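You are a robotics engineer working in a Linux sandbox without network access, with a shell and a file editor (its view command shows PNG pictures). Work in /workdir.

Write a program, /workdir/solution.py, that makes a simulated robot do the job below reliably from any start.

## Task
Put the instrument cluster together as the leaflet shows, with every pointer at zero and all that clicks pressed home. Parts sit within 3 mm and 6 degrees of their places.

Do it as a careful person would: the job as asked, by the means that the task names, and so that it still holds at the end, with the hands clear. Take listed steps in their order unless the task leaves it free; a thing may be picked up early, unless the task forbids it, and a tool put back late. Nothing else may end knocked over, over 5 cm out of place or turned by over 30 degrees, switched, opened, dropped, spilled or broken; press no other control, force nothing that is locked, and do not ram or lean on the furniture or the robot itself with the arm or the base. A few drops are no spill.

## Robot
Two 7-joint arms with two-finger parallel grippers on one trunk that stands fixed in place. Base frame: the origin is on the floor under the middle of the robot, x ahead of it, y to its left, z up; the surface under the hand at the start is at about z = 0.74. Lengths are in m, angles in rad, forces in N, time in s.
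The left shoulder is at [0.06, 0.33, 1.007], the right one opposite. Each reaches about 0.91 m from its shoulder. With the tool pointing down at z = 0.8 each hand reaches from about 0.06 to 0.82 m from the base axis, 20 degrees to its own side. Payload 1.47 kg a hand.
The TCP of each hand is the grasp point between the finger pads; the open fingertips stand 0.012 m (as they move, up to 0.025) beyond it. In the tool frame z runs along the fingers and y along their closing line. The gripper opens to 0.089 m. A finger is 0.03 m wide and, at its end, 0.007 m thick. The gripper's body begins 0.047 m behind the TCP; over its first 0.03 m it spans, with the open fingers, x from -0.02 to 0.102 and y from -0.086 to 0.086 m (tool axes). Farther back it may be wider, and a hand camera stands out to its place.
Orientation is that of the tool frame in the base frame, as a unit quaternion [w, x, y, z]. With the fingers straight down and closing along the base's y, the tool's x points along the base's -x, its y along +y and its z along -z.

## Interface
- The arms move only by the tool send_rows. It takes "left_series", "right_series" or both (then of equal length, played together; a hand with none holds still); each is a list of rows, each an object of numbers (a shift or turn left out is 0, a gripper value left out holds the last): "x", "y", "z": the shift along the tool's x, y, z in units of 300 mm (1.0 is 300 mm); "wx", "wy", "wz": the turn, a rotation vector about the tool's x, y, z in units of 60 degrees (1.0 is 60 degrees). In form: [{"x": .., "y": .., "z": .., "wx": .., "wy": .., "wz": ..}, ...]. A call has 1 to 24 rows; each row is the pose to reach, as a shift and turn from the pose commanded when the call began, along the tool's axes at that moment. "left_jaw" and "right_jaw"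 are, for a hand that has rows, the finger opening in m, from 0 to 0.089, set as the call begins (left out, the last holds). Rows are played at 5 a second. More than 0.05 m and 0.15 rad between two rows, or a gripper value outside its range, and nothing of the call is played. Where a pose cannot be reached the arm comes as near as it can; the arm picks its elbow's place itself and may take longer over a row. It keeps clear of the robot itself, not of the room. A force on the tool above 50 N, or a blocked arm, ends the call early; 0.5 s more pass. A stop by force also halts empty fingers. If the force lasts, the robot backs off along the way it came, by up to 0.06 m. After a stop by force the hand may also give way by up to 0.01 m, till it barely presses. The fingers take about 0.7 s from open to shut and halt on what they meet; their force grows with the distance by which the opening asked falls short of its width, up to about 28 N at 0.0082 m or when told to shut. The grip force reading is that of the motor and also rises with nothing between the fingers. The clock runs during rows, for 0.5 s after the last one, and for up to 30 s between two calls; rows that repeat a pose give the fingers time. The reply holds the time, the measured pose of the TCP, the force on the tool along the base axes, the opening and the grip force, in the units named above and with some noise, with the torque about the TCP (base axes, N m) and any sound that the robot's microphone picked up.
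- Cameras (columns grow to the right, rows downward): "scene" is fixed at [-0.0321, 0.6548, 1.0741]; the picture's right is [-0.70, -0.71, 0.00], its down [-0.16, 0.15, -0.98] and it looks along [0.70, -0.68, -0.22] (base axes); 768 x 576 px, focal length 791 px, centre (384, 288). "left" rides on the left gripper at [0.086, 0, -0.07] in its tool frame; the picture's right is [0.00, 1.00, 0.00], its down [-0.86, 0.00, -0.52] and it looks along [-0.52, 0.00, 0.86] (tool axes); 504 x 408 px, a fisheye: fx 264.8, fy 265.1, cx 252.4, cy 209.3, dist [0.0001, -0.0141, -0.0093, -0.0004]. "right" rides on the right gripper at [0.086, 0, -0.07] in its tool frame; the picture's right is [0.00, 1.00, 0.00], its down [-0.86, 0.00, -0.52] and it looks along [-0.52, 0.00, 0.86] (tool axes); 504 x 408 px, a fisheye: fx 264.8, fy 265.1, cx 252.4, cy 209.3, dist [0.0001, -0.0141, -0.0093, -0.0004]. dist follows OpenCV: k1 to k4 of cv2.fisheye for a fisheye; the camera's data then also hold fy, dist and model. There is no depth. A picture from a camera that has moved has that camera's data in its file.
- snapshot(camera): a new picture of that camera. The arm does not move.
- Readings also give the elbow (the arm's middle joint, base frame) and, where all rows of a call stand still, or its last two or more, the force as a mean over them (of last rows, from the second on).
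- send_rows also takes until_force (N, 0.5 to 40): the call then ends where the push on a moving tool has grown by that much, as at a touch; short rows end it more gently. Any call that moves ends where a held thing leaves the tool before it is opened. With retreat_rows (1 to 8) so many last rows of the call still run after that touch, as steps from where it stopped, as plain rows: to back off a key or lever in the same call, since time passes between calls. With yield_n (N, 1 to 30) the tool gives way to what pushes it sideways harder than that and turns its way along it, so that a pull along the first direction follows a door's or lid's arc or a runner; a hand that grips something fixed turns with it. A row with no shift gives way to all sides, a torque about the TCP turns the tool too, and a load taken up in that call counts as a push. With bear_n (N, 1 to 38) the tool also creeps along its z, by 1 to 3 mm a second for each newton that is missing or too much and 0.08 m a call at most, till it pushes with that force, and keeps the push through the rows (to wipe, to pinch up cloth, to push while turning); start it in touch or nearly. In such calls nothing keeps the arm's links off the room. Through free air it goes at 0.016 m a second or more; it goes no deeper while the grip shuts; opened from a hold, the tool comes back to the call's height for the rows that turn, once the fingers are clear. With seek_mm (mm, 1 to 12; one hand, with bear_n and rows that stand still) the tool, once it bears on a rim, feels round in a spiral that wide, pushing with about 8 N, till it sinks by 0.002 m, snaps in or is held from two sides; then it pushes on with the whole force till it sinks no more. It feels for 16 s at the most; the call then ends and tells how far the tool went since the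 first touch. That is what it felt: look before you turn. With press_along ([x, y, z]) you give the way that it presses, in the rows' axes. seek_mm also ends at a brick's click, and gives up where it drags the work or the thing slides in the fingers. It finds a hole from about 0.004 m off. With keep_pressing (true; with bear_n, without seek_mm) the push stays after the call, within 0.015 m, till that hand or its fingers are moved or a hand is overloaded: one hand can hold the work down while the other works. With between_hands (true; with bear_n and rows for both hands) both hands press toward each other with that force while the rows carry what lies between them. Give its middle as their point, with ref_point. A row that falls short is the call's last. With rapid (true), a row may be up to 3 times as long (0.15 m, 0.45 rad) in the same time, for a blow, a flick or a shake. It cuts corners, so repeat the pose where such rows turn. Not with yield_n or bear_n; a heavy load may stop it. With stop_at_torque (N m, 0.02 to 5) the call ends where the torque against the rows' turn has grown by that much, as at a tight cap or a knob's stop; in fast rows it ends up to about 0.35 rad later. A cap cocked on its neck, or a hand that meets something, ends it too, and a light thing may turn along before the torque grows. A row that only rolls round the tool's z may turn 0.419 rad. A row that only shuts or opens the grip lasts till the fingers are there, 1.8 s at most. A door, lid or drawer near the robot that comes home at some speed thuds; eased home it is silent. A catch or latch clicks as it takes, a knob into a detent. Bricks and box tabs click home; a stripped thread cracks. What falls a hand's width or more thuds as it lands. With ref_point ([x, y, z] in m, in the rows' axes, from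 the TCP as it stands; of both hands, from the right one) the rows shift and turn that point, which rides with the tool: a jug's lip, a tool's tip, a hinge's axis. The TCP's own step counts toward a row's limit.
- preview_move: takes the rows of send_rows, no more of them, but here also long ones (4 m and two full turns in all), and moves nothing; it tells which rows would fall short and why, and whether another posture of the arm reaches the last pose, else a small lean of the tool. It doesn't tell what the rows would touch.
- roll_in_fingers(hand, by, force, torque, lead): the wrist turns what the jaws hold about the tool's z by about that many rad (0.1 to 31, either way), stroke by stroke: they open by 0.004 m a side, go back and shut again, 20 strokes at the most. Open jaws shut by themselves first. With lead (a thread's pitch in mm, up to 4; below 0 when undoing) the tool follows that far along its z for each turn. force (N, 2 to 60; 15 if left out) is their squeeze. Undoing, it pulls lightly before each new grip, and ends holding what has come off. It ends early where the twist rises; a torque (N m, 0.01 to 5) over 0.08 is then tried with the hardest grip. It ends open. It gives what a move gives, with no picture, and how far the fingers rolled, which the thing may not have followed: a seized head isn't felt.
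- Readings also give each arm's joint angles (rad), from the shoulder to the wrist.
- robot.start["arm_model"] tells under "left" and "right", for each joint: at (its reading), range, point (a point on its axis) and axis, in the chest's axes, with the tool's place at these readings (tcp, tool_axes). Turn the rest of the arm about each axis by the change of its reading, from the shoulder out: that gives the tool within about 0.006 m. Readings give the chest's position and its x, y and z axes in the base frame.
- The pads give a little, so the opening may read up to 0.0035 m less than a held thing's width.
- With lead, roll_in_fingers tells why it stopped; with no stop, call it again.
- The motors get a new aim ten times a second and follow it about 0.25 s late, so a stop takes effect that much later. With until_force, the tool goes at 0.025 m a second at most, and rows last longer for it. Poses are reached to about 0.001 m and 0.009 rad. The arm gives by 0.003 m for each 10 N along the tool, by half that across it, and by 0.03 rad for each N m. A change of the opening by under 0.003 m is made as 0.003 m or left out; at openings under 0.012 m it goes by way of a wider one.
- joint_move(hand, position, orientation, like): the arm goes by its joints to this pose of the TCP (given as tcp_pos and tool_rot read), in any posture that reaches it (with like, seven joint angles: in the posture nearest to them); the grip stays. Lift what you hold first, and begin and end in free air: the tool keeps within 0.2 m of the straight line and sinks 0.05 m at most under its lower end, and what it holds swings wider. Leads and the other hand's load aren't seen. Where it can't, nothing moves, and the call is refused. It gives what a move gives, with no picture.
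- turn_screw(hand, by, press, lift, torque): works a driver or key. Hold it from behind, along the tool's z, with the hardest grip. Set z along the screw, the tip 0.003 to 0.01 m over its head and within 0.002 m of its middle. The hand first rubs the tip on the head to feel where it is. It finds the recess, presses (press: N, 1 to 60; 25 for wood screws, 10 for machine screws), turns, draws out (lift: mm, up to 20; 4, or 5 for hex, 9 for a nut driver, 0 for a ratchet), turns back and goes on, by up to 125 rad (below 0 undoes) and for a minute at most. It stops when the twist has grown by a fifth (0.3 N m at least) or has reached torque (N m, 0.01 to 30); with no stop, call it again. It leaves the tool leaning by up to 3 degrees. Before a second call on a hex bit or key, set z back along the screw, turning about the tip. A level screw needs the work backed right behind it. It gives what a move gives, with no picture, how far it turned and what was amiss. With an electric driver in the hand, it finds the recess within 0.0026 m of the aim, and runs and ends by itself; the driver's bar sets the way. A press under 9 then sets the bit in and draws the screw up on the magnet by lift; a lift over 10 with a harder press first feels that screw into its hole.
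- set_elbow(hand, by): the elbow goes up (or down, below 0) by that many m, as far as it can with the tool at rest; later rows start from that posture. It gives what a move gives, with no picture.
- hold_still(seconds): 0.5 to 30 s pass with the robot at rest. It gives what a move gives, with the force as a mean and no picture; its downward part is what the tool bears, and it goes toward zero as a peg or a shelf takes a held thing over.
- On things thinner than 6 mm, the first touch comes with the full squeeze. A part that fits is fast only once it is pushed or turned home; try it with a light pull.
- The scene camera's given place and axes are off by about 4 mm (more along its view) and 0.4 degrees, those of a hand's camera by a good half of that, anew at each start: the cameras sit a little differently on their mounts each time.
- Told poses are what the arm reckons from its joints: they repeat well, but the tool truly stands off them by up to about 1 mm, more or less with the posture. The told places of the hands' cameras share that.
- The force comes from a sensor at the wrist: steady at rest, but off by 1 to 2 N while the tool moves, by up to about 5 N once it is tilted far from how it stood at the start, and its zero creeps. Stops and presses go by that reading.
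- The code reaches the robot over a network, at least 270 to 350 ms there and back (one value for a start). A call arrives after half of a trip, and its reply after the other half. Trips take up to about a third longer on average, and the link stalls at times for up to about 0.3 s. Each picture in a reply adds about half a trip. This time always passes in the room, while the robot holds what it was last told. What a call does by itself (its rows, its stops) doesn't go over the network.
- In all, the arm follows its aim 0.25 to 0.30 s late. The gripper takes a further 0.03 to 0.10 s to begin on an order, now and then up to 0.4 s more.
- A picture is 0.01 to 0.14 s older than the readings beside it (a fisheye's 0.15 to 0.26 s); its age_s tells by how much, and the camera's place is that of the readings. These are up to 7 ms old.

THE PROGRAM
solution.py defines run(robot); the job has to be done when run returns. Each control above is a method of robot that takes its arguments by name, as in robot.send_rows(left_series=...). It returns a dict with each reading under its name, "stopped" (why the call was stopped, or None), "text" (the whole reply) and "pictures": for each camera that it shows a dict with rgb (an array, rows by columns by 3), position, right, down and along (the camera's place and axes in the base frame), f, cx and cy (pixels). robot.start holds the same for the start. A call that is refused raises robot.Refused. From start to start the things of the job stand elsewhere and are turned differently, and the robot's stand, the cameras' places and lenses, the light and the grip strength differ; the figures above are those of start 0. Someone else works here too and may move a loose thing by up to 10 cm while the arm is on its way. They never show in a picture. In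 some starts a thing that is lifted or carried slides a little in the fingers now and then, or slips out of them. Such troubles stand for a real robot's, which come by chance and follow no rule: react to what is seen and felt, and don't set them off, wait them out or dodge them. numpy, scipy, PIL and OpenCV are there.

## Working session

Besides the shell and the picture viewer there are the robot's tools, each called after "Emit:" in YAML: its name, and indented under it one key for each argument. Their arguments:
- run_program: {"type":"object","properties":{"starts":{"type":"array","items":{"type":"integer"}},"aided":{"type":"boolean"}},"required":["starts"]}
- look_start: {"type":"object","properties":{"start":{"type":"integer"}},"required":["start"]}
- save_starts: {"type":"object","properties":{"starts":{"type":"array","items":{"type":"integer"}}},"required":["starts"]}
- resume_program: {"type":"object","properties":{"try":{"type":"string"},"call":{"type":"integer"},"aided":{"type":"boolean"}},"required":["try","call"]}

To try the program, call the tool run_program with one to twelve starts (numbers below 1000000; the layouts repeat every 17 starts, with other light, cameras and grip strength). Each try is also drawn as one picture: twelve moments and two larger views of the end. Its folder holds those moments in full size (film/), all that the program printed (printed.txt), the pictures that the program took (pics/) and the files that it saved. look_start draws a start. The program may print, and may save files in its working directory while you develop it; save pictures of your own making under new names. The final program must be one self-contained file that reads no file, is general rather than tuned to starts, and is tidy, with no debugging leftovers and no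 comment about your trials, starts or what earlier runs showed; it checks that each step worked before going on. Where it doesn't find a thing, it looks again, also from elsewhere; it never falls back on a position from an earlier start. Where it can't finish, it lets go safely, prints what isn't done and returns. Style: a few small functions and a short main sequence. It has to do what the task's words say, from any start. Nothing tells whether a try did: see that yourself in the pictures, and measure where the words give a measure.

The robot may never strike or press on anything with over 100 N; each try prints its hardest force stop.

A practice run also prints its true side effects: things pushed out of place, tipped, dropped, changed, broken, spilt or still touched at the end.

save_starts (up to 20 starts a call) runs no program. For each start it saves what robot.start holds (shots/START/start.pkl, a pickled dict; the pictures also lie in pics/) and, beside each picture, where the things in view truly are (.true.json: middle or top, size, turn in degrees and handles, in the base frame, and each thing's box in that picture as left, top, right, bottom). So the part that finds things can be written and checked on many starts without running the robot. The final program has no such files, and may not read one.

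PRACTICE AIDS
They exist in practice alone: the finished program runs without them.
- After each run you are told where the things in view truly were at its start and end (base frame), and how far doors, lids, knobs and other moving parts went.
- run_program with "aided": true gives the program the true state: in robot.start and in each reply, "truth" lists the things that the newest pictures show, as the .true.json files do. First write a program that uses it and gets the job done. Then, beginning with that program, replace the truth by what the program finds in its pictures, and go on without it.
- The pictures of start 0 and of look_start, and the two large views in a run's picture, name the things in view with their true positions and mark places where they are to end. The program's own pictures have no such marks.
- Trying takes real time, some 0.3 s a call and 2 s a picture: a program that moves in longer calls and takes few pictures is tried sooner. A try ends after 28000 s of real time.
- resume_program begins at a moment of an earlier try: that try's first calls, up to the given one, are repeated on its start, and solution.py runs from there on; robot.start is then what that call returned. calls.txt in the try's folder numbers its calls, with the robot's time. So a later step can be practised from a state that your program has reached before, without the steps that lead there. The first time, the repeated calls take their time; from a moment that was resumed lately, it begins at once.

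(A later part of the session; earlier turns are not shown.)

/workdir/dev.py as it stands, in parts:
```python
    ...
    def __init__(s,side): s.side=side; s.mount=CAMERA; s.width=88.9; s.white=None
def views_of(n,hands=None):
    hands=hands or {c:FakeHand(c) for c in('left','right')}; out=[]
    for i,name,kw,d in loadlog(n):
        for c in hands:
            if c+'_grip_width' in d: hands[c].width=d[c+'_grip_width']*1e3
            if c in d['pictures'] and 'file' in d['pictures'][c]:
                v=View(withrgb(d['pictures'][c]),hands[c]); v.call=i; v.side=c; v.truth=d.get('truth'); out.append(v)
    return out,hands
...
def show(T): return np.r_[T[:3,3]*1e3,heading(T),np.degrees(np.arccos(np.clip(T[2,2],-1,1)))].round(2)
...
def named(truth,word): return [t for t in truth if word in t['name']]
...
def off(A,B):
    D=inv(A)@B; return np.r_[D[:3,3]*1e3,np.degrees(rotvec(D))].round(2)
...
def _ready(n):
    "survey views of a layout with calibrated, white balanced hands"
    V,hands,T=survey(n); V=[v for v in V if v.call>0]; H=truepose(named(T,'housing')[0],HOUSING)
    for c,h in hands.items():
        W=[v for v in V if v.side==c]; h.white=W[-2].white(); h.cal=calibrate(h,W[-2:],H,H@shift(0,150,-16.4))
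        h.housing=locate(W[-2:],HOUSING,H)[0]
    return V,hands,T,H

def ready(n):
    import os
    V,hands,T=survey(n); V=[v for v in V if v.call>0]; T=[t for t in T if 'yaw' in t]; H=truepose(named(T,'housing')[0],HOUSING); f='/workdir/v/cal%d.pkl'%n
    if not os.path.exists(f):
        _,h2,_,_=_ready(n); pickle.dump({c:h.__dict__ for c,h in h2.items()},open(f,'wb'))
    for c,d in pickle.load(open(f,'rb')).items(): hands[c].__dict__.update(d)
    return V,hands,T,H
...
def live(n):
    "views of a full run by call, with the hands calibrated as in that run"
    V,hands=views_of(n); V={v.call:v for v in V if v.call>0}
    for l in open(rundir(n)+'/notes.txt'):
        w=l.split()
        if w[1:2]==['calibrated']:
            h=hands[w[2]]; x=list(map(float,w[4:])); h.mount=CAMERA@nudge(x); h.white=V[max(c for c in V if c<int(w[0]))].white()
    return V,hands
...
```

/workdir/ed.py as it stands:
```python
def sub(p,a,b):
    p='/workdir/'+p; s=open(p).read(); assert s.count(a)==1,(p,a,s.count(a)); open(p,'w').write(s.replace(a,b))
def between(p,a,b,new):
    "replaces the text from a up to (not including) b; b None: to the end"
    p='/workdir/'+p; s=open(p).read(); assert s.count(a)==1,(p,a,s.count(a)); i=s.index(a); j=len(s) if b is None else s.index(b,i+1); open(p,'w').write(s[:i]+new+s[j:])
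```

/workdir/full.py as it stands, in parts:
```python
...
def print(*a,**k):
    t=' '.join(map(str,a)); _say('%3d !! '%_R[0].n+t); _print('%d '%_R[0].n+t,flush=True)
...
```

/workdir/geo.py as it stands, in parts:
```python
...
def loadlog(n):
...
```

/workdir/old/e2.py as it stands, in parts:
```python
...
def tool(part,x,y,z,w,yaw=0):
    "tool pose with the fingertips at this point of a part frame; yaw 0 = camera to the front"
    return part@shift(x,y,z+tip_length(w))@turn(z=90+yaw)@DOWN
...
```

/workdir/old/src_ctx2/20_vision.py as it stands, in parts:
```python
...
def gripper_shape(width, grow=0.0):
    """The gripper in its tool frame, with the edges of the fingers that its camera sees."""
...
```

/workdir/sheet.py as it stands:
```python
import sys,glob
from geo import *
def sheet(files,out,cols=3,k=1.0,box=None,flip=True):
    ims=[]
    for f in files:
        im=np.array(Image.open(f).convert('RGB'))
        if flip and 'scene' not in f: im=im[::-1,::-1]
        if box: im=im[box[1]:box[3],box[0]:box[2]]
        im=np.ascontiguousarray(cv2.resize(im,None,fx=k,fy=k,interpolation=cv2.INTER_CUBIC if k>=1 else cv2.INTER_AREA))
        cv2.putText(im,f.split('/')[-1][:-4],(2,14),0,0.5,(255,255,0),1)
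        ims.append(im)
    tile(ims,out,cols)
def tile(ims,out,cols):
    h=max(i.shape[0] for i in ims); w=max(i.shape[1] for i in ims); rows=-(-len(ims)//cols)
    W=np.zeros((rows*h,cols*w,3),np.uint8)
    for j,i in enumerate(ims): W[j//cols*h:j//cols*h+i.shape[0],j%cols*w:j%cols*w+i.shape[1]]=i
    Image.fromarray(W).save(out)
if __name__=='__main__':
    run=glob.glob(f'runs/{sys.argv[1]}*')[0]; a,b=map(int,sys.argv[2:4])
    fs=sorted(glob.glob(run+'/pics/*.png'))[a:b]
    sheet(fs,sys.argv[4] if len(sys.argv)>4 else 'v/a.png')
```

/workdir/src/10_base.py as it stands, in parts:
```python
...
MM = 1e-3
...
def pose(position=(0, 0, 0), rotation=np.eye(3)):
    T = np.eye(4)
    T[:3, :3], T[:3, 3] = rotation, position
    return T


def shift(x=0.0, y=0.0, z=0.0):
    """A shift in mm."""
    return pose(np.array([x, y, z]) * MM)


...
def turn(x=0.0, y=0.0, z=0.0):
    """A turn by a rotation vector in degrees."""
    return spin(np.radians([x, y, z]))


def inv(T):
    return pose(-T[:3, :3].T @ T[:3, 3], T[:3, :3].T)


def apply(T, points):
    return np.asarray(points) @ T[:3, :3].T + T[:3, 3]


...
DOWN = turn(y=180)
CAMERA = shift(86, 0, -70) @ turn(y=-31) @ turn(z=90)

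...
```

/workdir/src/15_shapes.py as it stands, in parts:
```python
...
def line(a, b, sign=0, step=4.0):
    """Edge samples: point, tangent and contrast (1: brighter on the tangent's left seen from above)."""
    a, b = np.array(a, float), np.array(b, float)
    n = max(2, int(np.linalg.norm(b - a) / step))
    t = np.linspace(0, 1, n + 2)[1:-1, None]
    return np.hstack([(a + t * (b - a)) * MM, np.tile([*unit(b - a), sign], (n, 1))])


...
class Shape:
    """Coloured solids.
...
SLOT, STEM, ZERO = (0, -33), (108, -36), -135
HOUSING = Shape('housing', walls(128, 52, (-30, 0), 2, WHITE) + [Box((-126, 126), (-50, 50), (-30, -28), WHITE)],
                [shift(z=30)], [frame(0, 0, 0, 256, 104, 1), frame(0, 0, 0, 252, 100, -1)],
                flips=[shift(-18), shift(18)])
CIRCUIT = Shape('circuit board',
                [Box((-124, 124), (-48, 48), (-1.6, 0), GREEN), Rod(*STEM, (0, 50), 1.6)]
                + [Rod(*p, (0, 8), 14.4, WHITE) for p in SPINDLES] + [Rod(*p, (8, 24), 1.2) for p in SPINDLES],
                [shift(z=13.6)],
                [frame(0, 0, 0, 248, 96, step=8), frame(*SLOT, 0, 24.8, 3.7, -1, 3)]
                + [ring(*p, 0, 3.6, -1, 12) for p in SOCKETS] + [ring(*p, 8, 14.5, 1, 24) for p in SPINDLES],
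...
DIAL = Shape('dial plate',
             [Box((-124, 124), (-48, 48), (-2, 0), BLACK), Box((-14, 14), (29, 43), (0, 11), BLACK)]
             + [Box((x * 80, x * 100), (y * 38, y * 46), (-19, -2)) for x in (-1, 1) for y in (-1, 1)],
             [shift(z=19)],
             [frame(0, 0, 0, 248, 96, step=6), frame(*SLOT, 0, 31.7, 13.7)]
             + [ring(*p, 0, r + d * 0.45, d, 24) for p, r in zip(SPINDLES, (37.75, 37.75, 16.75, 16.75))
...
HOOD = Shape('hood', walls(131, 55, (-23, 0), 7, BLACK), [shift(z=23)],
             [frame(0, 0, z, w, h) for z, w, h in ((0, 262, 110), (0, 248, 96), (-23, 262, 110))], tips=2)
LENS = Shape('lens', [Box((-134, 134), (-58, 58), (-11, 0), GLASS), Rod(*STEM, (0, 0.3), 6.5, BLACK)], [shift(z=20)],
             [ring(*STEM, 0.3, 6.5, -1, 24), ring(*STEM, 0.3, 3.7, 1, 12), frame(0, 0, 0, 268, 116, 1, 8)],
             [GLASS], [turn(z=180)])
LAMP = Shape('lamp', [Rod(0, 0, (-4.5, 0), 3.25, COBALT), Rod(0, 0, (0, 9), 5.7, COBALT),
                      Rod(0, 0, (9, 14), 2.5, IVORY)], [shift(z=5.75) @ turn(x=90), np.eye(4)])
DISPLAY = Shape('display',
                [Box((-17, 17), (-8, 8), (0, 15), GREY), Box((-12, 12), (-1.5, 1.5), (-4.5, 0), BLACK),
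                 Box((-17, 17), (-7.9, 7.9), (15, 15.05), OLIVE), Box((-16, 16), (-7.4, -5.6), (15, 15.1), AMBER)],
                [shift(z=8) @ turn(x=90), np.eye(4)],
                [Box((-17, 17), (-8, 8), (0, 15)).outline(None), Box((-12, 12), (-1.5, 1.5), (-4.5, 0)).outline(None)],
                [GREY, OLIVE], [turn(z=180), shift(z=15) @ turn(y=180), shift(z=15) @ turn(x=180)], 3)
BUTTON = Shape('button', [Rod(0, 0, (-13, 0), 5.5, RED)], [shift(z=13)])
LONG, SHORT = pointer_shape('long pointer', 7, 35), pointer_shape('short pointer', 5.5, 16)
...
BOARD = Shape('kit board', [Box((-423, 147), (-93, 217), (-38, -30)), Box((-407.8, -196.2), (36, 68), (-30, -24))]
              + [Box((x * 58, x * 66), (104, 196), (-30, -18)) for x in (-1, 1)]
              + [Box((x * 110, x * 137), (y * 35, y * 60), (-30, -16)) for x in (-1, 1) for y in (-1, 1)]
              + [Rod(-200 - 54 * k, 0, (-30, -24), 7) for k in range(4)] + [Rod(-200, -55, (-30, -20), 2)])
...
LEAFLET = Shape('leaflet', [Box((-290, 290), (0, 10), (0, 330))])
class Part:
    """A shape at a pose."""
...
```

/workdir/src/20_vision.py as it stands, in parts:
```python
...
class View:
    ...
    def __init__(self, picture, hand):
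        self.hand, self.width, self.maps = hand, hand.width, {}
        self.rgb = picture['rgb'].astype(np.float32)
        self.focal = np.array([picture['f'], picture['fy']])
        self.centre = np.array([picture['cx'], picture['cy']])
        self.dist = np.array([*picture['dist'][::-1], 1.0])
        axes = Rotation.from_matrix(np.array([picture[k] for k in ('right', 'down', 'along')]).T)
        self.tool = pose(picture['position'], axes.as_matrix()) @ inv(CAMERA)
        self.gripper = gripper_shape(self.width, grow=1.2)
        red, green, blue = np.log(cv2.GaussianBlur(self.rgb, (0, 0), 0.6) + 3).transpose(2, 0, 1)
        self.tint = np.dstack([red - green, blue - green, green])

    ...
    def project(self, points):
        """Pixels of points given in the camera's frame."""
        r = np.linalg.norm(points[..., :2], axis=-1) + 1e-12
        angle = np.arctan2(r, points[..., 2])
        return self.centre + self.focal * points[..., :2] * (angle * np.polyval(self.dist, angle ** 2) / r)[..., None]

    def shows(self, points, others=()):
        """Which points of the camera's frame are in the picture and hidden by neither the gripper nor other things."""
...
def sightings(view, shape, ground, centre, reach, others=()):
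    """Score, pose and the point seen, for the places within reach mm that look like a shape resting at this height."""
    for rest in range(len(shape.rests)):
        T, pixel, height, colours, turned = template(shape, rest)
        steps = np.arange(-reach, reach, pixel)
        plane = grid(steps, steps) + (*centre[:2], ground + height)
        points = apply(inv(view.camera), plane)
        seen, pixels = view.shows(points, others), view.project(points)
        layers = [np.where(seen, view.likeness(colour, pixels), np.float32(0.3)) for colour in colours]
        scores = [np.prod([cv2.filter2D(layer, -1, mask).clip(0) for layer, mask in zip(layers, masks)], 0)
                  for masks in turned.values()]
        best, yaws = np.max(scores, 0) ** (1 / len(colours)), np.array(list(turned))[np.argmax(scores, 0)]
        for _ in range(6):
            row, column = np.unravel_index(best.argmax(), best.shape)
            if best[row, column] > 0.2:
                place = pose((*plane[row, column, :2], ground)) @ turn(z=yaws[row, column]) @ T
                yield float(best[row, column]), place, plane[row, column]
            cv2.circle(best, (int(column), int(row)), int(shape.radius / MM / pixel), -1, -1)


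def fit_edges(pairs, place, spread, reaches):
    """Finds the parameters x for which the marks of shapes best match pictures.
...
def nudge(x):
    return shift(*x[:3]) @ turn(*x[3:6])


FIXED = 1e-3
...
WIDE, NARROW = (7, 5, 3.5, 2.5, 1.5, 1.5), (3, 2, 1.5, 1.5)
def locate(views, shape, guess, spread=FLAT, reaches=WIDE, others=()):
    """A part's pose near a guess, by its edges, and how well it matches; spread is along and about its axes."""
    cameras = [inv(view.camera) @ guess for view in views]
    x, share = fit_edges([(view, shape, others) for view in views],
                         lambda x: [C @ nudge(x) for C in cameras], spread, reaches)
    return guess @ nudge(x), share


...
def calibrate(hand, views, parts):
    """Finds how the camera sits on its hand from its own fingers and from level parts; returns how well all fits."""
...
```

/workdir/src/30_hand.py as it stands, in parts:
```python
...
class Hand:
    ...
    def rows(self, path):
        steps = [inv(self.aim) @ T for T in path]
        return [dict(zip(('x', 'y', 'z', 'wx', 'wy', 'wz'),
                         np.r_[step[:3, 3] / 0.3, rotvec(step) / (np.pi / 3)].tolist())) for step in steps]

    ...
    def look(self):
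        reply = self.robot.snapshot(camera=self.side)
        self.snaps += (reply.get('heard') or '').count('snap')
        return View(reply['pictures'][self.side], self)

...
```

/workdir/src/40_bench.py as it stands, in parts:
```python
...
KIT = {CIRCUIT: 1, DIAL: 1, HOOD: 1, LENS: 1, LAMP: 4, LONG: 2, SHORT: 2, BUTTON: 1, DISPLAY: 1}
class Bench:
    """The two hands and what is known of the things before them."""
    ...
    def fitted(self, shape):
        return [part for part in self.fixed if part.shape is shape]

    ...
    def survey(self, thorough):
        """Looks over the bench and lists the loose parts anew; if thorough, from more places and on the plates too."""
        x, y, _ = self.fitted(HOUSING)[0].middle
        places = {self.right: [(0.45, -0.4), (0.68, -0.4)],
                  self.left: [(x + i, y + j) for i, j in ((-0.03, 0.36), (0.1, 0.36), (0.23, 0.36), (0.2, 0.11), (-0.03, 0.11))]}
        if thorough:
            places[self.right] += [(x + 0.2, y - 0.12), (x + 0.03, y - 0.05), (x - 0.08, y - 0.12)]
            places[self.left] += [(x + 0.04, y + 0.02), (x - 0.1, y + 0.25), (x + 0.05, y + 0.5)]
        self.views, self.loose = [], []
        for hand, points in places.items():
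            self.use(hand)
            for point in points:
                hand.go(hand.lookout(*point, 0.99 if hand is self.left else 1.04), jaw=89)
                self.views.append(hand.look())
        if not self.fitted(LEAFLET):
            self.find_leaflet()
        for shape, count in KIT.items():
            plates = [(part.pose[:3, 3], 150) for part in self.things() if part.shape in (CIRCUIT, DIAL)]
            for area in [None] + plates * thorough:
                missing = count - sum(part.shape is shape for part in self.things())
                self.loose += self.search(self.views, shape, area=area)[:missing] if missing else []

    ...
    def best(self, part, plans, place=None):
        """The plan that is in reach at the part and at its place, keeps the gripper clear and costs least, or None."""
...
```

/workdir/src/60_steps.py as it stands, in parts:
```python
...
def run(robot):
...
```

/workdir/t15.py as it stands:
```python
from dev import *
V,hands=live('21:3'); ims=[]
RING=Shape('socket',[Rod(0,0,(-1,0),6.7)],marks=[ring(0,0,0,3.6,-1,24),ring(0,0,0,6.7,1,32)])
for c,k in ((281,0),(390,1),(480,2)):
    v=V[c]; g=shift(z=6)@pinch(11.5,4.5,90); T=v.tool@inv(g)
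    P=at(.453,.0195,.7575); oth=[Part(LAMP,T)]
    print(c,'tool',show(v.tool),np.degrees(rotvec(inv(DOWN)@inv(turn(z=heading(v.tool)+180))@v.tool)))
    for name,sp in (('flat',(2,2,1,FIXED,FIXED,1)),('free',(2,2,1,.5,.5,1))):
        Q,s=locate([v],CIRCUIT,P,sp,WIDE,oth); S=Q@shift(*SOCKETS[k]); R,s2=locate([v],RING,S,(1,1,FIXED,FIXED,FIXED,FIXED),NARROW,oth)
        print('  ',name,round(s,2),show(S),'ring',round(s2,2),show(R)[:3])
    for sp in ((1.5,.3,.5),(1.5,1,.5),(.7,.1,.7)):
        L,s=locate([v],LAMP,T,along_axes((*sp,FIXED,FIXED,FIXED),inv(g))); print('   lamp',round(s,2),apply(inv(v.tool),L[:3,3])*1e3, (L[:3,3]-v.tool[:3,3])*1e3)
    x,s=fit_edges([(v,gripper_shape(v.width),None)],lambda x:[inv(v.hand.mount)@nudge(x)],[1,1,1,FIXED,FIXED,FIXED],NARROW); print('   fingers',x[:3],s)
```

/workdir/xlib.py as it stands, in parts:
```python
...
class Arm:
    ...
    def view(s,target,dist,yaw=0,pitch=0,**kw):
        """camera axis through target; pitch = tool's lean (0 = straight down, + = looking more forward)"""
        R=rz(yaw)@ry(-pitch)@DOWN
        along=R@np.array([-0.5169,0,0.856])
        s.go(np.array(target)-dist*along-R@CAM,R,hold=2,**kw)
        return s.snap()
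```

```bash
cd /workdir; cat > t16.py <<'E'
from dev import *
V,hands=live('21:3'); log=loadlog('21:3'); last={}; rows=[]
for i,name,kw,d in log:
    for c in ('left','right'):
        if c+'_tcp_pos' in d:
            w,x,y,z=d[c+'_tool_rot']; last[c]=pose(d[c+'_tcp_pos'],Rotation.from_quat([x,y,z,w]).as_matrix())
    if i in V and V[i].side=='right':
        T=last['right']; rows.append((round(T[0,3],2),round(T[1,3],2),i,show(T).round(0),((V[i].tool[:3,3]-T[:3,3])*1e3).round(1),off(T,V[i].tool)))
for r in sorted(rows,key=lambda r:r[:3])[::1]: print(r[2],*r[3:])
print(log[281][3]['text']); print({k:v for k,v in log[281][3]['pictures']['right'].items() if k not in('file',)})
E
python3 t16.py
```

```text
521 [ 317. -100.  944.    0.  160.] [-0.9 -0.9 -0.4] [-0.96  0.89  0.06 -0.05 -0.15  0.04]
573 [ 318. -100.  944.   -0.  160.] [-0.4 -0.9 -0.1] [-0.42  0.91 -0.   -0.05 -0.12 -0.02]
621 [ 317. -101.  944.   -0.  160.] [-0.7 -0.4 -0.4] [-0.75  0.44  0.11 -0.04 -0.16 -0.09]
21 [ 393. -400.  945.   -0.  160.] [-0.1 -0.8  0.1] [-0.1   0.76 -0.14 -0.02 -0.13 -0.11]
108 [ 393. -400.  945.    0.  160.] [-0.2 -1.1 -0.1] [-0.2   1.08  0.05  0.11 -0.1  -0.06]
206 [ 393. -400.  945.    0.  160.] [-0.4 -1.  -0.3] [-0.53  1.01  0.16  0.05 -0.09 -0.09]
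495 [ 393. -400.  945.    0.  160.] [-0.5 -1.1 -0.2] [-0.53  1.08 -0.01 -0.04 -0.17  0.04]
513 [ 392. -400.  945.    0.  160.] [-0.5 -1.2 -0.1] [-0.49  1.17 -0.09 -0.01 -0.16 -0.08]
565 [ 393. -400.  944.   -0.  160.] [-0.2 -1.   0.2] [-0.15  0.98 -0.25 -0.04 -0.12 -0.  ]
595 [ 393. -400.  945.   -0.  160.] [-0.3 -0.9 -0. ] [-0.24  0.86 -0.09 -0.04 -0.1  -0.11]
613 [ 393. -400.  945.   -0.  160.] [-0.5 -1.1 -0.1] [-0.55  1.15 -0.08 -0.03 -0.1  -0.1 ]
480 [ 423.   98.  827. -170.  180.] [ 0.6 -0.4 -0. ] [-0.51 -0.47  0.05  0.11 -0.12 -0.08]
519 [427. -31. 945.   0. 160.] [-0.5 -0.8 -0.1] [-0.48  0.77 -0.08 -0.04 -0.15  0.04]
571 [428. -31. 944.  -0. 160.] [-0.5 -0.8 -0.2] [-0.54  0.76  0.06 -0.04 -0.12  0.01]
619 [427. -31. 944.  -0. 160.] [-0.4 -0.7 -0.1] [-0.42  0.75 -0.01 -0.04 -0.18 -0.09]
175 [ 426.   19.  832. -180.  180.] [ 0.4 -0.5  0.2] [-0.44 -0.48 -0.15  0.07 -0.15 -0.02]
161 [448. 152. 915. -90. 150.] [ 0.  -0.5  0.1] [ 0.4  -0.04 -0.35 -0.    0.06 -0.04]
267 [448. 149. 908. -90. 150.] [ 0.5 -0.2 -0. ] [ 0.21 -0.49 -0.11 -0.01 -0.05 -0.01]
376 [449. 150. 907. -90. 150.] [ 0.4 -0.6  0.4] [ 0.33 -0.45 -0.7  -0.01 -0.06 -0.04]
466 [448. 149. 907. -90. 150.] [ 0.3 -0.4  0.3] [ 0.15 -0.26 -0.47 -0.04 -0.01 -0.02]
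53 [460.  66. 833. 180. 179.] [ 0.7 -0.5  0.1] [-0.7  -0.52 -0.15  0.08 -0.22 -0.04]
59 [460.  68. 844. 180. 179.] [ 0.7 -0.9 -0.1] [-0.72 -0.91  0.13  0.11 -0.23 -0.05]
390 [481.  -3. 826.  30. 180.] [-0.2 -1.2  0.3] [-0.8   0.92 -0.28 -0.04 -0.18 -0.08]
281 [480.  40. 826.  30. 180.] [-0.4 -0.8  0.8] [-0.76  0.54 -0.76 -0.13 -0.16 -0.03]
15 [497.  23. 895.   0. 160.] [-0.6 -0.8  0. ] [-0.53  0.81 -0.22 -0.06 -0.16 -0.02]
19 [511.   3. 900. 110. 180.] [ 0.4 -1.4  0.1] [-1.46 -0.11 -0.1   0.02 -0.16 -0.03]
159 [518. 152. 915. -90. 150.] [ 0.  -0.7  0.4] [ 0.42 -0.04 -0.71  0.02 -0.11  0.03]
265 [519. 149. 908. -90. 150.] [-0.1 -0.4  0.1] [ 0.32  0.09 -0.29 -0.04 -0.09 -0.07]
374 [520. 150. 908. -90. 150.] [ 0.  -0.4  0.1] [ 0.34 -0.   -0.26 -0.02 -0.07 -0.06]
464 [518. 150. 908. -90. 150.] [ 0.2 -0.5  0.1] [ 0.36 -0.23 -0.32  0.04 -0.09  0.03]
517 [ 597. -100.  945.    0.  160.] [-0.5 -1.1  0. ] [-0.47  1.07 -0.21 -0.04 -0.17  0.04]
569 [ 598. -101.  944.   -0.  160.] [-0.5 -0.9  0.2] [-0.43  0.88 -0.34 -0.02 -0.12 -0.02]
617 [ 597. -101.  945.    0.  160.] [-0.5 -1.2 -0.3] [-0.6   1.2   0.13 -0.06 -0.19 -0.02]
44 [610.  66. 816. 180. 180.] [ 0.5 -0.7  0.3] [-0.52 -0.69 -0.33  0.07 -0.25 -0.05]
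51 [610.  67. 901. 180. 180.] [ 1.  -0.8 -0.4] [-0.98 -0.77  0.41  0.09 -0.21 -0.06]
23 [ 624. -400.  945.    0.  160.] [-0.8 -1.  -0.3] [-0.87  0.98 -0.04 -0.02 -0.07  0.06]
110 [ 624. -400.  945.    0.  160.] [-0.5 -0.7 -0.1] [-0.56  0.7  -0.06  0.01 -0.09 -0.04]
208 [ 624. -400.  944.    0.  160.] [-0.8 -0.7  0.3] [-0.68  0.74 -0.51  0.02 -0.18  0.01]
497 [ 623. -400.  945.    0.  160.] [-0.5 -0.9  0.1] [-0.41  0.87 -0.26 -0.04 -0.15  0.04]
515 [ 623. -400.  944.    0.  160.] [-0.6 -1.1 -0.2] [-0.61  1.06 -0.03 -0.04 -0.15  0.05]
567 [ 624. -401.  945.   -0.  160.] [-0.9 -0.7 -0. ] [-0.87  0.66 -0.3  -0.03 -0.12  0.  ]
597 [ 623. -400.  944.    0.  160.] [-0.4 -0.8  0.1] [-0.34  0.79 -0.18 -0.06 -0.05 -0.01]
615 [ 623. -400.  945.    0.  160.] [-0.6 -0.7 -0.1] [-0.62  0.66 -0.09 -0.05 -0.19 -0.  ]
42 [631.  74. 859. 180. 180.] [ 0.9 -0.8  0.4] [-0.87 -0.82 -0.36  0.07 -0.2  -0.04]
40 [668.  21. 858. 180. 180.] [ 0.6 -0.6  0.5] [-0.57 -0.64 -0.47  0.1  -0.21 -0.05]
taken
{'position': array([0.555, 0.082, 0.896]), 'right': array([ 0.499, -0.867, -0.   ]), 'down': array([-0.741, -0.427,  0.519]), 'along': array([-0.45 , -0.259, -0.855]), 'f': 264.8, 'cx': 252.4, 'cy': 209.3, 'fy': 265.1, 'dist': array([ 0.   , -0.014, -0.009, -0.   ]), 'model': 'fisheye', 'age_s': 0.162, 'key': '281_right_d90ab9.png'}
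```

```bash
cd /workdir; python3 - <<'E'
from ed import *
sub('src/20_vision.py','''        axes = Rotation.from_matrix(np.array([picture[k] for k in ('right', 'down', 'along')]).T)
        self.tool = pose(picture['position'], axes.as_matrix()) @ inv(CAMERA)
''','')
sub('src/20_vision.py',"self.hand, self.width, self.maps = hand, hand.width, {}","self.hand, self.tool, self.width, self.maps = hand, hand.pose, hand.width, {}")
sub('src/10_base.py',"CAMERA = shift(86, 0, -70) @ turn(y=-31) @ turn(z=90)","CAMERA = shift(85.6, 0, -69.9) @ turn(y=-31.15) @ turn(z=90)")
sub('dev.py',"            if c+'_grip_width' in d: hands[c].width=d[c+'_grip_width']*1e3\n","            if c+'_grip_width' in d: hands[c].width=d[c+'_grip_width']*1e3; hands[c].pose=toldpose(d,c)\n")
sub('dev.py',"        for c in hands:\n            if c in r['pictures']:","        for c in hands:\n            if c+'_grip_width' in r: hands[c].pose=toldpose(r,c)\n            if c in r['pictures']:")
sub('dev.py',"def views_of(","def toldpose(d,c):\n    w,x,y,z=d[c+'_tool_rot']; return pose(d[c+'_tcp_pos'],Rotation.from_quat([x,y,z,w]).as_matrix())\ndef views_of(")
sub('dev.py',"h.cal=calibrate(h,W[-2:],H,H@shift(0,150,-16.4))\n        h.housing=locate(W[-2:],HOUSING,H)[0]","P=[Part(HOUSING,H),Part(CIRCUIT,H@shift(0,150,-16.4))]; h.share=calibrate(h,W[-2:],P); h.housing=P[0].pose; h.circuit=P[1].pose")
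sub('src/20_vision.py','''        seen, pixels = view.shows(points, others), view.project(points)
        for k, colour in enumerate(shape.colours):''','''        facing = np.hypot(*np.gradient(np.minimum(depth, 1.0))) < 2 * (steps[1] - steps[0]) * MM
        seen, pixels = view.shows(points, others) & facing, view.project(points)
        for k, colour in enumerate(shape.colours):''')
E
rm v/cal*.pkl; cat > t16.py <<'E'
from dev import *
for n in range(17):
    V,hands,T,H=ready(n)
    for c,h in hands.items():
        W=[v for v in V if v.side==c]
        x,s=fit_edges([(v,gripper_shape(v.width),None) for v in W],lambda x:[inv(h.mount)@nudge(x)]*len(W),[1,1,1,FIXED,FIXED,FIXED],NARROW)
        print(n,c[0],round(h.share,2),off(CAMERA,h.mount).round(1),off(H,h.housing)[[0,1,2,5]].round(1),x[:3].round(2),end=' | ' if c=='left' else '\n')
E
python3 t16.py; sed -i 's/^V,hands=live(.21:3.); ims=\[\]/V,hands=live("21:3"); ims=[]; print(calibrate(hands["right"],[V[15],V[19]],[Part(HOUSING,at(.453,.02,.778)),Part(CIRCUIT,at(.603,.02,.7616))]),off(CAMERA,hands["right"].mount))/' t15.py; python3 t15.py
```

```text
0 l 0.99 [ 0.6  0.6 -5.6 -0.2  0.2  0.2] [-0.5  0.8  0.2  0.1] [-0.09 -0.01  0.  ] | 0 r 0.96 [ 1.3 -1.4 -0.4 -0.5 -0.   0.1] [-0.6  0.4  1.  -0.5] [-0.08  0.05 -0.54]
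1 l 0.93 [-1.1  1.1 -1.5 -0.3 -0.3 -0. ] [-1.   0.1 -0.8 -0.3] [-0.02  0.01 -0.  ] | 1 r 0.93 [-1.4 -3.   2.  -0.5 -0.  -0. ] [ 0.7  0.2 -1.4 -0.4] [-0.07  0.02 -0.07]
2 l 0.97 [-1.  -1.  -0.2 -0.2  0.2  0.3] [ 0.5  0.1 -0.6  0.1] [-0.02 -0.   -0.  ] | 2 r 0.98 [ 1.3  1.9 -0.9 -0.1  0.2 -0. ] [-0.2  0.2 -0.2 -0.1] [-0.04  0.02 -0.03]
3 l 0.92 [ 1.4 -0.8 -0.4  0.   0.1 -0. ] [-0.3  0.2 -0.5 -0. ] [-0.06  0.01 -0.01] | 3 r 0.94 [-1.7 -1.7 -3.  -0.2  0.1 -0.1] [ 0.6  0.2 -0.4 -0. ] [-0.05  0.01 -0.01]
4 l 0.91 [-1.   0.9  1.5 -0.2 -0.2 -0.2] [-0.8  0.3 -0.7  0.1] [ 0.   -0.    0.01] | 4 r 0.97 [ 1.6  0.7  3.  -0.3  0.4  0. ] [-0.3  0.5 -1.2  0.2] [-0.02  0.02 -0.01]
5 l 0.9 [ 3.3  1.6 -2.7 -0.3 -0.1 -0.2] [-0.1  0.6  0.1 -0.1] [-0.1   0.   -0.04] | 5 r 0.96 [-0.7  1.4  2.7 -0.1  0.3 -0.1] [ 0.1  0.2 -0.7 -0.1] [-0.04  0.02 -0.05]
6 l 0.71 [-0.  -1.7 -6.5 -0.2  0.2 -0.1] [-0.6  0.5 -0.   0. ] [ 0.04 -0.01  0.08] | 6 r 0.8 [-0.7  1.8 -3.1 -0.3  0.2  0. ] [-0.3  0.5 -0.1  0. ] [-0.15 -0.04  0.06]
7 l 0.97 [ 1.7  0.1  3.5 -0.4  0.1 -0.1] [-0.5 -0.7 -1.4  0.1] [-0.09 -0.   -0.01] | 7 r 0.94 [ 2.6 -4.2 -2.6 -0.2 -0.2  0. ] [ 0.6  1.  -0.7 -0. ] [-0.04  0.01 -0.03]
8 l 0.97 [-0.9  0.9  5.4 -0.2  0.3 -0.1] [ 0.2  0.6  1.  -0.1] [-0.01 -0.    0.  ] | 8 r 0.97 [ 0.1  0.5  2.9 -0.1 -0.1  0.2] [-0.   0.2 -0.4  0. ] [-0.04  0.02 -0.01]
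9 l 0.97 [-0.8  0.4  0.6 -0.6  0.3 -0.1] [ 0.7 -0.1 -0.3  0.2] [-0.07  0.    0.  ] | 9 r 0.95 [ 1.9 -0.4  2.  -0.1  0.   0.2] [ 0.2  0.7 -0.2 -0.1] [-0.04  0.01  0.01]
10 l 0.97 [-1.5  0.3 -2.3 -0.1  0.3 -0. ] [ 0.3  0.1 -1.2  0.2] [-0.02 -0.    0.03] | 10 r 0.95 [ 1.  -0.3  4.   0.   0.3  0.1] [-0.   0.2 -0.2  0. ] [-0.04  0.   -0.02]
11 l 0.92 [-1.  -1.3  3.  -0.1 -0.1 -0.1] [-0.4  1.5  0.1  0.2] [-0.01  0.01  0.03] | 11 r 0.79 [-0.5 -2.3  5.1 -0.4  0.1 -0. ] [-0.3  0.2 -0.3 -0.1] [-0.08  0.02 -0.01]
12 l 0.95 [ 2.   0.  -2.9 -0.4 -0.1  0.1] [ 0.3  0.5 -0.   0. ] [-0.08  0.   -0.02] | 12 r 0.9 [-0.2 -1.6 -5.3 -0.1  0.2 -0.2] [-0.1  0.9  0.1 -0.1] [-0.09 -0.01  0.  ]
13 l 0.9 [-0.7 -1.6 -0.3 -0.1 -0.2 -0.3] [-0.4  0.7  0.1  0. ] [-0.07  0.01 -0.  ] | 13 r 0.97 [-0.   2.2 -2.1 -0.3  0.3  0.1] [ 0.3  1.3  0.3 -0.1] [-0.05  0.02 -0.09]
14 l 0.95 [ 0.5 -2.4 -1.3 -0.4 -0.  -0.1] [-1.5  0.7 -1.  -0.1] [-0.07  0.01  0.02] | 14 r 0.97 [-0.5 -0.2  5.6 -0.5  0.2 -0.2] [-0.5 -0.2 -0.2 -0.2] [-0.04  0.02 -0.02]
15 l 0.87 [-2.7 -1.4  0.3 -0.2  0.2 -0.2] [-1.1  0.2  0.5  0.7] [-0.06 -0.01 -0.02] | 15 r 0.87 [ 1.6 -2.4  4.2 -0.4  0.2  0.1] [ 0.8  0.6 -0.9 -0.2] [-0.11  0.01 -0.03]
16 l 0.97 [-0.4 -2.3 -0.4 -0.3  0.3 -0.1] [-1.7  0.7 -0.6  0.3] [-0.05 -0.01 -0.03] | 16 r 0.94 [ 1.8  0.7 -4.2 -0.1  0.2 -0.1] [-0.3  0.5 -0.5  0. ] [0.01 0.01 0.01]
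0.9085520745131245 [-1.7  -1.72 -2.85 -0.23  0.1  -0.14]
281 tool [480.4   40.   826.1   29.91 179.84] [ 0.14  -0.081  0.   ]
   flat 0.75 [481.28  40.23 756.49 -90.01   0.  ] ring 0.86 [481.08  40.22 756.49]
   free 0.75 [481.25  40.21 756.38 -90.03   0.21] ring 0.86 [481.03  40.2  756.38]
   lamp 0.45 [ 0.761 -0.221 27.545] [  0.482   0.61  -27.545]
   lamp 0.46 [ 0.771 -0.26  27.547] [  0.471   0.649 -27.547]
   lamp 0.42 [ 0.417 -0.029 27.899] [  0.278   0.273 -27.899]
   fingers [-0.829 -0.734 -0.08 ] 0.5571428571428572
390 tool [481.   -2.8 826.5  29.8 180. ] [-0.  0. -0.]
   flat 0.64 [479.3   -1.25 756.54 -90.1    0.  ] ring 0.89 [479.05  -1.14 756.54]
   free 0.64 [479.23  -1.01 756.41 -89.95   0.29] ring 0.88 [478.97  -1.16 756.41]
   lamp 0.39 [ 1.205 -0.197 27.557] [  0.948   0.77  -27.557]
   lamp 0.41 [ 0.914 -0.678 27.488] [  0.456   1.043 -27.488]
   lamp 0.36 [ 0.592 -0.024 27.985] [  0.502   0.315 -27.985]
   fingers [-0.721 -0.759 -0.348] 0.6428571428571429
480 tool [ 423.2    97.6   826.6  -170.02  179.89] [ 0.01  -0.114  0.   ]
   flat 0.69 [423.34  97.42 756.16 -90.08   0.  ] ring 1.0 [423.33  97.44 756.16]
   free 0.68 [423.16  97.41 756.38 -90.     0.31] ring 1.0 [423.18  97.42 756.38]
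   lamp 0.38 [ 0.759 -0.078 27.549] [ -0.679  -0.204 -27.55 ]
   lamp 0.32 [ 0.7    0.222 27.515] [ -0.673   0.102 -27.516]
   lamp 0.33 [ 0.376 -0.012 27.881] [ -0.312  -0.072 -27.882]
   fingers [-0.696 -0.87   0.068] 0.6285714285714286
```

```bash
cd /workdir; cat > t16.py <<'E'
from dev import *
import dev
G=dev.gripper_shape; data=[]
for n in range(17):
    V,hands,T,H=ready(n)
    for c,h in hands.items(): data.append((h,[v for v in V if v.side==c][-2:],H))
for dx,dz in eval(sys.argv[1]):
    def g(w,grow=0.0):
        s=G(w,grow)
        for m in s.marks: m[:,0]+=dx*MM; m[:,2]+=dz*MM
        return s
    dev.gripper_shape=g; R=[]
    for h,W,H in data:
        P=[Part(HOUSING,H),Part(CIRCUIT,H@shift(0,150,-16.4))]; s=calibrate(h,W,P); R.append(np.r_[s,off(CAMERA,h.mount),off(H,P[0].pose)[:3]])
    print(dx,dz,np.mean(R,0).round(3),np.std(R,0)[-3:].round(2),flush=True)
E
export OMP_NUM_THREADS=1; python3 t16.py "[(0,0),(-.55,0),(-.55,.4)]" & python3 t16.py "[(.55,0),(0,.4),(-.55,-.4)]"; wait
```

```text
0.55 0 [ 0.912  0.324 -1.01  -0.28  -0.371  0.067  0.011 -0.289  0.488 -0.168] [0.59 0.41 0.65]
0 0 [ 0.928  0.172 -0.451  0.001 -0.241  0.109 -0.03  -0.196  0.43  -0.327] [0.59 0.41 0.58]
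0 0.4 [ 0.926  0.214 -0.657  0.328 -0.257  0.097 -0.017 -0.226  0.497 -0.701] [0.6  0.41 0.58]
-0.55 0 [ 0.928  0.151  0.222  0.188 -0.092  0.115 -0.031 -0.171  0.393 -0.374] [0.64 0.41 0.54]
-0.55 -0.4 [ 0.927  0.156  0.461 -0.169 -0.07   0.113 -0.028 -0.174  0.332  0.032] [0.62 0.41 0.54]
-0.55 0.4 [ 0.928  0.153 -0.007  0.545 -0.11   0.114 -0.03  -0.173  0.454 -0.775] [0.65 0.41 0.54]
```

```bash
cd /workdir; python3 - <<'E'
from ed import *
sub('src/20_vision.py',"np.array([picture['cx'], picture['cy']])","np.array([picture['cx'], picture['cy']]) - 0.5")
E
export OMP_NUM_THREADS=1; python3 t16.py "[(-.55,-.4),(-.3,-.4)]" & python3 t16.py "[(-.4,-.2),(0,-.4)]"; wait; cat t12.py
```

```text
-0.4 -0.2 [ 0.928  0.146  0.122 -0.053 -0.02   0.005 -0.029 -0.18   0.371 -0.139] [0.61 0.41 0.54]
0 -0.4 [ 0.929  0.148 -0.264 -0.359 -0.121  0.004 -0.032 -0.184  0.364  0.094] [0.57 0.41 0.56]
-0.55 -0.4 [ 0.927  0.15   0.428 -0.185  0.032  0.004 -0.026 -0.179  0.332  0.05 ] [0.62 0.41 0.55]
-0.3 -0.4 [ 0.928  0.149  0.112 -0.263 -0.038  0.004 -0.028 -0.178  0.349  0.077] [0.6  0.41 0.55]
from dev import *
import time,json
kinds={'lamp':(LAMP,'left'),'display':(DISPLAY,'left'),'button':(BUTTON,'left'),'long':(LONG,'left'),'short':(SHORT,'left'),'dial pl':(DIAL,'left'),'hood':(HOOD,'right'),'lens':(LENS,'right'),'housing':(HOUSING,'left'),'circuit':(CIRCUIT,'left'),'leaflet':(FOOT,'left')}
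for word in sys.argv[1].split(','):
  shape,side=kinds[word]; print(word)
  for n in (map(int,sys.argv[2].split(',')) if len(sys.argv)>2 else range(17)):
    V,hands,T,H=ready(n); L=[v for v in V if v.side==side and v.call<=(18 if side=='left' else 5)]
    B=Bench.__new__(Bench); B.level=.748; B.fixed=[Part(BOARD,H),Part(HOUSING,H)] if word!='housing' else []; B.loose=[]
    if not shape.big: B.loose=[Part(CIRCUIT,H@shift(0,150,-16.4)),Part(DIAL,truepose(named(T,'dial pl')[0],DIAL))]
    t0=time.time(); out=[]; false=[]; tr=named(T,word)
    for p in B.search(L,shape):
        m=p.middle; Q=p.pose; d=[np.linalg.norm((m-t['centre']))*1e3 for t in tr]; t=tr[np.argmin(d)]
        if min(d)<10: out.append('%.2f/%.1f'%(p.merit,min(d))+('/%.0f'%(tilt(Q)-t['tilt']) if word in('lamp','button') else '/%+.0f,%.0f'%((heading(Q)-t['yaw']+180)%360-180,tilt(Q)-t['tilt']))+('u' if Q[2,1]<-.5 else ''))
        else: false.append('%.2f@%s'%(p.merit,(apply(inv(H),m)[:2]*1e3).round().astype(int)))
    print(n,' '.join(out),'| MISSED' if len(out)<len(tr) else '|',' '.join(false[:2]),'%.0fs'%(time.time()-t0))
```

```bash
cd /workdir; python3 - <<'E'
from ed import *
between('src/15_shapes.py',"        marks += [line((15.6","    return Shape('gripper'",'''        marks += [line((15.25, s * (h + 7.3), t - 15), (15.25, s * (h + 7.3), t - 4), 0, 1.0),
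                  line((-15.35, s * (h + 0.3), t - 19), (-15.35, s * (h + 0.3), t - 3), 0, 1.5),
                  line((-14, s * (h + 0.3), t - 1.2), (14, s * (h + 0.3), t - 1.2), 0, 2.0)]
''')
E
rm v/cal*.pkl; cat > t17.py <<'E'
"""offline survey of all layouts -> v/benchN.pkl"""
from dev import *
import dev,time,types
def offline(n):
    V,hands,T,H=ready(n); start=pickle.load(open('shots/%d/start.pkl'%n,'rb'))
    B=Bench(types.SimpleNamespace(start=start)); h=Part(HOUSING,hands['right'].housing); B.fixed=[h,Part(BOARD,h.pose)]; B.level=h.pose[2,3]-.03
    B.views=[v for v in V if v.call<=(18 if v.side=='left' else 5)]
    return B,T,H
NAMES={s.name:s for s in [*KIT,LEAFLET]}
def cached(n):
    B,T,H=offline(n)
    for name,P in pickle.load(open('v/bench%d.pkl'%n,'rb')): (B.fixed if name=='leaflet' else B.loose).append(Part(NAMES[name],P))
    return B,T,H
WORD={CIRCUIT:'circuit',DIAL:'dial pl',HOOD:'hood',LENS:'lens',LAMP:'lamp',LONG:'long',SHORT:'short',BUTTON:'button',DISPLAY:'display'}
if __name__=='__main__':
  for n in eval(sys.argv[1]):
    B,T,H=offline(n); got=[]; dev.note=lambda w,name,m,P: got.append((name,m,P)); t0=time.process_time()
    B.take_stock(False); s='%d (%.0fs)'%(n,time.process_time()-t0)
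    for shape,word in WORD.items():
        s+=' '+shape.name[:3]+':'; tr=named(T,word); ok=0
        for name,m,P in got:
            if name==shape.name:
                mid=Part(shape,P).middle; d=[np.linalg.norm(mid-t['centre'])*1e3 for t in tr]
                if min(d,default=99)<(9 if shape in(LONG,SHORT) else 3.5): s+=' %d'%(100*m); ok+=1
                else: s+=' X%d/%.0f'%(100*m,min(min(d,default=99),99))
        if ok<KIT[shape]: s+=' MISS'
    print(s,flush=True); pickle.dump([(p.shape.name,p.pose) for p in B.loose+B.fitted(LEAFLET)],open('v/bench%d.pkl'%n,'wb'))
E
python3 - <<'E'
from ed import *
sub('src/40_bench.py','''                self.views.append(hand.look())
        if not self.fitted(LEAFLET):''','''                self.views.append(hand.look())
        self.take_stock(thorough)

    def take_stock(self, thorough):
        if not self.fitted(LEAFLET):''')
E
export OMP_NUM_THREADS=1; python3 t17.py "range(0,17,2)" > v/o1 & python3 t17.py "range(1,17,2)" > v/o2; wait; sort -n v/o1 v/o2
```

```text
0 (62s) cir: 73 dia: 70 hoo: 64 len: 64 lam: 64 62 61 61 lon: 72 71 sho: 68 66 but: 83 dis: 67 X46/99 X45/99
1 (78s) cir: 69 dia: 59 X50/99 X46/99 hoo: 65 len: 61 lam: 62 60 60 55 lon: 66 64 sho: 63 58 but: 67 dis: 70 X47/99 X44/99
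2 (64s) cir: 73 dia: 74 X48/99 hoo: 61 len: 66 lam: 63 62 61 57 lon: 72 70 sho: 69 64 but: 80 dis: 68 X47/99 X45/99 X45/99 X45/99
3 (72s) cir: 73 dia: 74 X44/99 X44/99 hoo: 68 len: 60 lam: 61 61 59 57 lon: 71 70 sho: 68 65 X46/99 but: 72 dis: 72 X46/99 X45/99 X44/99
4 (61s) cir: 75 dia: 72 X47/99 hoo: 66 len: X56/5 MISS lam: 62 61 60 60 lon: 69 69 sho: 67 62 but: 76 dis: 61 X52/99 X51/99 X48/99 X47/99
5 (53s) cir: 73 dia: 63 X48/99 X45/99 hoo: 67 len: 62 lam: 60 59 57 56 lon: 69 68 sho: 66 61 but: 81 dis: 73 X46/99
6 (56s) cir: 69 dia: 68 X49/99 X45/99 X44/99 hoo: 53 len: 59 lam: 61 58 56 51 lon: 67 67 sho: 65 63 but: 79 dis: 72 X51/59 X50/99
7 (56s) cir: 72 dia: 66 X44/99 hoo: 68 len: 61 lam: 62 61 58 X58/4 MISS lon: 73 73 sho: 68 66 but: 80 dis: 71 X46/99 X44/99
8 (57s) cir: 70 dia: 62 X47/99 hoo: 65 len: 67 lam: 64 60 59 57 lon: 71 71 sho: 67 66 X51/99 but: 80 dis: 66 X52/99 X49/99 X44/99
9 (56s) cir: 70 dia: 69 hoo: 71 len: 66 lam: 59 59 57 54 lon: 72 69 sho: 68 63 X48/99 X46/99 but: 78 dis: 68 X50/99 X46/99 X46/99 X45/99 X44/99
10 (61s) cir: 72 dia: 75 X47/99 hoo: 61 len: X47/10 MISS lam: 60 58 57 56 lon: 72 71 sho: 70 64 but: 81 dis: 60 X51/99 X46/99 X45/99
11 (88s) cir: 73 dia: 53 X49/99 X46/99 X45/99 hoo: 71 len: 55 lam: 59 59 58 X49/4 MISS lon: 69 66 sho: 63 62 but: 73 dis: 62 X52/99 X48/99 X45/99
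12 (62s) cir: 73 dia: 64 X50/99 hoo: 66 len: 60 lam: 63 60 60 56 lon: 72 70 sho: 67 66 but: 78 dis: 73 X46/99 X46/99 X44/99
13 (64s) cir: 74 dia: 72 X48/99 hoo: 71 len: 63 lam: 63 60 59 58 lon: 69 68 sho: 67 64 but: 85 dis: 67 X47/99 X45/99 X45/99
14 (67s) cir: 76 dia: 76 X45/99 X44/99 hoo: 71 len: 66 lam: 60 59 59 MISS lon: 72 69 sho: 69 64 but: 81 dis: 68 X46/99 X44/99 X44/99
15 (54s) cir: 69 dia: 68 X46/99 X44/99 hoo: 67 len: 52 lam: 64 62 57 54 lon: 69 68 sho: 66 58 but: 71 dis: 65 X48/99 X47/99 X47/99 X44/37
16 (55s) cir: 68 dia: 78 X50/99 hoo: 71 len: 67 lam: 62 61 60 60 lon: 73 72 sho: 67 67 but: 82 dis: 71 X52/32 X47/59 X47/99
```

```bash
cd /workdir; cat > t18.py <<'E'
from t17 import *
for n in eval(sys.argv[1]):
    B,T,H=cached(n); s='%d'%n; t0=time.process_time(); C=H@shift(z=-20.5)
    for shape,fn,place in ((CIRCUIT,circuit_grips,C),(DISPLAY,display_grips,None),(LAMP,lamp_grips,None),(DIAL,dial_grips,C@shift(z=19)),(LONG,pointer_grips,C@shift(48,6,30)@turn(z=ZERO)),(SHORT,pointer_grips,C@shift(105,-2,30)@turn(z=ZERO)),(HOOD,hood_grips,H@shift(z=18)),(BUTTON,button_grips,None)):
        s+=' '+shape.name[:3]+':'
        for p in [p for p in B.loose if p.shape is shape]:
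            got=[]; dev.note=lambda w,name,m,P: got.append(m)
            plan=B.best(p,fn(B,p),place)
            s+=' NONE%s'%(apply(inv(H),p.middle)*1e3).round()[:2].astype(int) if plan is None else ' %s%.0f/%.0f'%(plan.hand.side[0],plan.cost,min(got[-1],9))
            if plan and shape is not LAMP: B.loose.remove(p)
        B.loose=[p for p in B.loose if p.shape is not shape]
    print(s,'%.0fs'%(time.process_time()-t0),flush=True)
E
export OMP_NUM_THREADS=1; python3 t18.py "range(0,17,2)" > v/o1 & python3 t18.py "range(1,17,2)" > v/o2; wait; sort -n v/o1 v/o2; python3 - <<'E'
import cProfile,pstats,sys
sys.argv=['x']
from t17 import *
B,T,H=offline(0)
cProfile.run('B.take_stock(False)','v/prof'); pstats.Stats('v/prof').sort_stats('cumtime').print_stats(16)
E
```

```text
0 cir: r0/9 dis: l1/9 lam: NONE[-282  227] NONE[-235  225] l57/4 l2/9 dia: l0/9 lon: l0/9 l0/9 sho: l0/9 l0/9 hoo: r0/9 but: l0/9 3s
1 cir: r0/9 dis: l1/7 lam: l51/8 l50/9 l58/9 l2/5 dia: l0/9 lon: l0/9 l0/9 sho: l0/9 l0/9 hoo: r0/9 but: l5/3 2s
2 cir: r0/9 dis: l1/9 lam: l50/9 NONE[-336   30] l2/9 l2/5 dia: l0/9 lon: l0/9 l0/9 sho: l0/9 l0/9 hoo: r0/9 but: l0/9 2s
3 cir: r0/9 dis: l51/9 lam: l62/7 l51/3 l2/2 l51/8 dia: l0/9 lon: l0/9 l0/9 sho: l0/9 l0/9 hoo: r0/9 but: l1/2 3s
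4 cir: l2/9 dis: l1/9 lam: l51/2 l56/9 l50/5 l2/9 dia: l0/9 lon: l0/9 l0/9 sho: l0/9 l0/9 hoo: r0/9 but: l0/8 1s
5 cir: r0/9 dis: l1/9 lam: l2/9 l2/5 l2/2 l2/9 dia: l0/9 lon: l0/9 l0/9 sho: l0/9 l0/9 hoo: r0/9 but: l0/9 2s
6 cir: r0/9 dis: l1/8 lam: l2/9 l2/9 l2/3 l50/6 dia: l0/9 lon: l0/9 l0/9 sho: l0/2 l0/9 hoo: r4/9 but: l0/9 3s
7 cir: r0/9 dis: l1/9 lam: l2/8 l2/9 l50/7 l2/9 dia: l0/9 lon: l0/9 l0/9 sho: l0/9 l0/9 hoo: r0/9 but: l1/8 2s
8 cir: r0/9 dis: l1/9 lam: l55/6 l2/9 l2/9 NONE[-324   29] dia: l0/9 lon: l0/9 l0/9 sho: l0/9 l0/9 hoo: r4/9 but: l0/9 2s
9 cir: r0/9 dis: l51/5 lam: l56/9 l51/3 NONE[-180  230] l2/2 dia: l0/9 lon: l0/9 l0/9 sho: l0/9 l0/9 hoo: r0/9 but: l0/9 2s
10 cir: l2/3 dis: l0/9 lam: l56/2 l60/5 l56/9 l2/3 dia: NONE[-350  212] lon: l0/9 l0/9 sho: l0/9 l0/9 hoo: r0/9 but: l1/2 1s
11 cir: r0/9 dis: l50/9 lam: l51/3 l2/9 l2/9 NONE[-148   12] dia: l0/9 lon: l0/9 l0/9 sho: l0/9 l0/9 hoo: r0/9 but: l1/8 2s
12 cir: r0/9 dis: l51/5 lam: l2/9 NONE[-162  -92] l2/4 l2/6 dia: l0/9 lon: l0/9 l0/9 sho: l0/9 l0/9 hoo: r0/9 but: l1/5 2s
13 cir: r0/9 dis: l1/9 lam: l50/6 l56/9 l2/9 l2/4 dia: l0/9 lon: l0/9 l0/9 sho: l0/9 l0/9 hoo: r0/9 but: l1/8 1s
14 cir: r5/9 dis: l1/9 lam: l62/8 l68/9 l2/9 dia: l4/9 lon: l0/9 l0/9 sho: l3/9 l3/9 hoo: r0/9 but: l0/9 1s
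15 cir: r0/9 dis: l1/9 lam: l68/4 l2/9 l50/9 l2/9 dia: l0/9 lon: l0/9 l0/9 sho: l0/9 l0/9 hoo: r0/9 but: l0/9 1s
16 cir: r0/9 dis: l50/7 lam: l51/3 l2/3 l2/2 l2/7 dia: l0/9 lon: l0/9 l0/9 sho: l0/9 l0/9 hoo: r0/9 but: l0/9 2s
Fri Dec 25 13:20:58 2026    v/prof

         8577435 function calls (8560323 primitive calls) in 55.117 seconds

   Ordered by: cumulative time
   List reduced from 228 to 16 due to restriction <16>

   ncalls  tottime  percall  cumtime  percall filename:lineno(function)
        1    0.000    0.000   55.117   55.117 {built-in method builtins.exec}
        1    0.000    0.000   55.116   55.116 <string>:1(<module>)
        1    0.000    0.000   55.116   55.116 /workdir/src/40_bench.py:95(take_stock)
        9    0.002    0.000   48.082    5.342 /workdir/src/40_bench.py:62(search)
      232    0.246    0.001   39.107    0.169 /workdir/src/20_vision.py:113(sightings)
98298/81186    0.050    0.000   33.682    0.000 {built-in method builtins.sorted}
      153    0.010    0.000   32.245    0.211 /workdir/src/40_bench.py:66(<genexpr>)
      216    0.020    0.000   32.236    0.149 /workdir/src/40_bench.py:51(candidates)
     3108    1.064    0.000   23.757    0.008 /workdir/src/20_vision.py:28(shows)
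     6856   21.297    0.003   21.297    0.003 {filter2D}
       60    0.002    0.000   14.425    0.240 /workdir/src/20_vision.py:210(settle)
    37237    1.775    0.000   11.448    0.000 /workdir/src/15_shapes.py:113(hides)
      111    0.002    0.000   10.695    0.096 /workdir/src/20_vision.py:179(locate)
      111    0.192    0.002   10.686    0.096 /workdir/src/20_vision.py:133(fit_edges)
   424235    7.674    0.000    7.674    0.000 {method 'reduce' of 'numpy.ufunc' objects}
   107197    0.411    0.000    7.285    0.000 /workdir/src/15_shapes.py:45(span)
```

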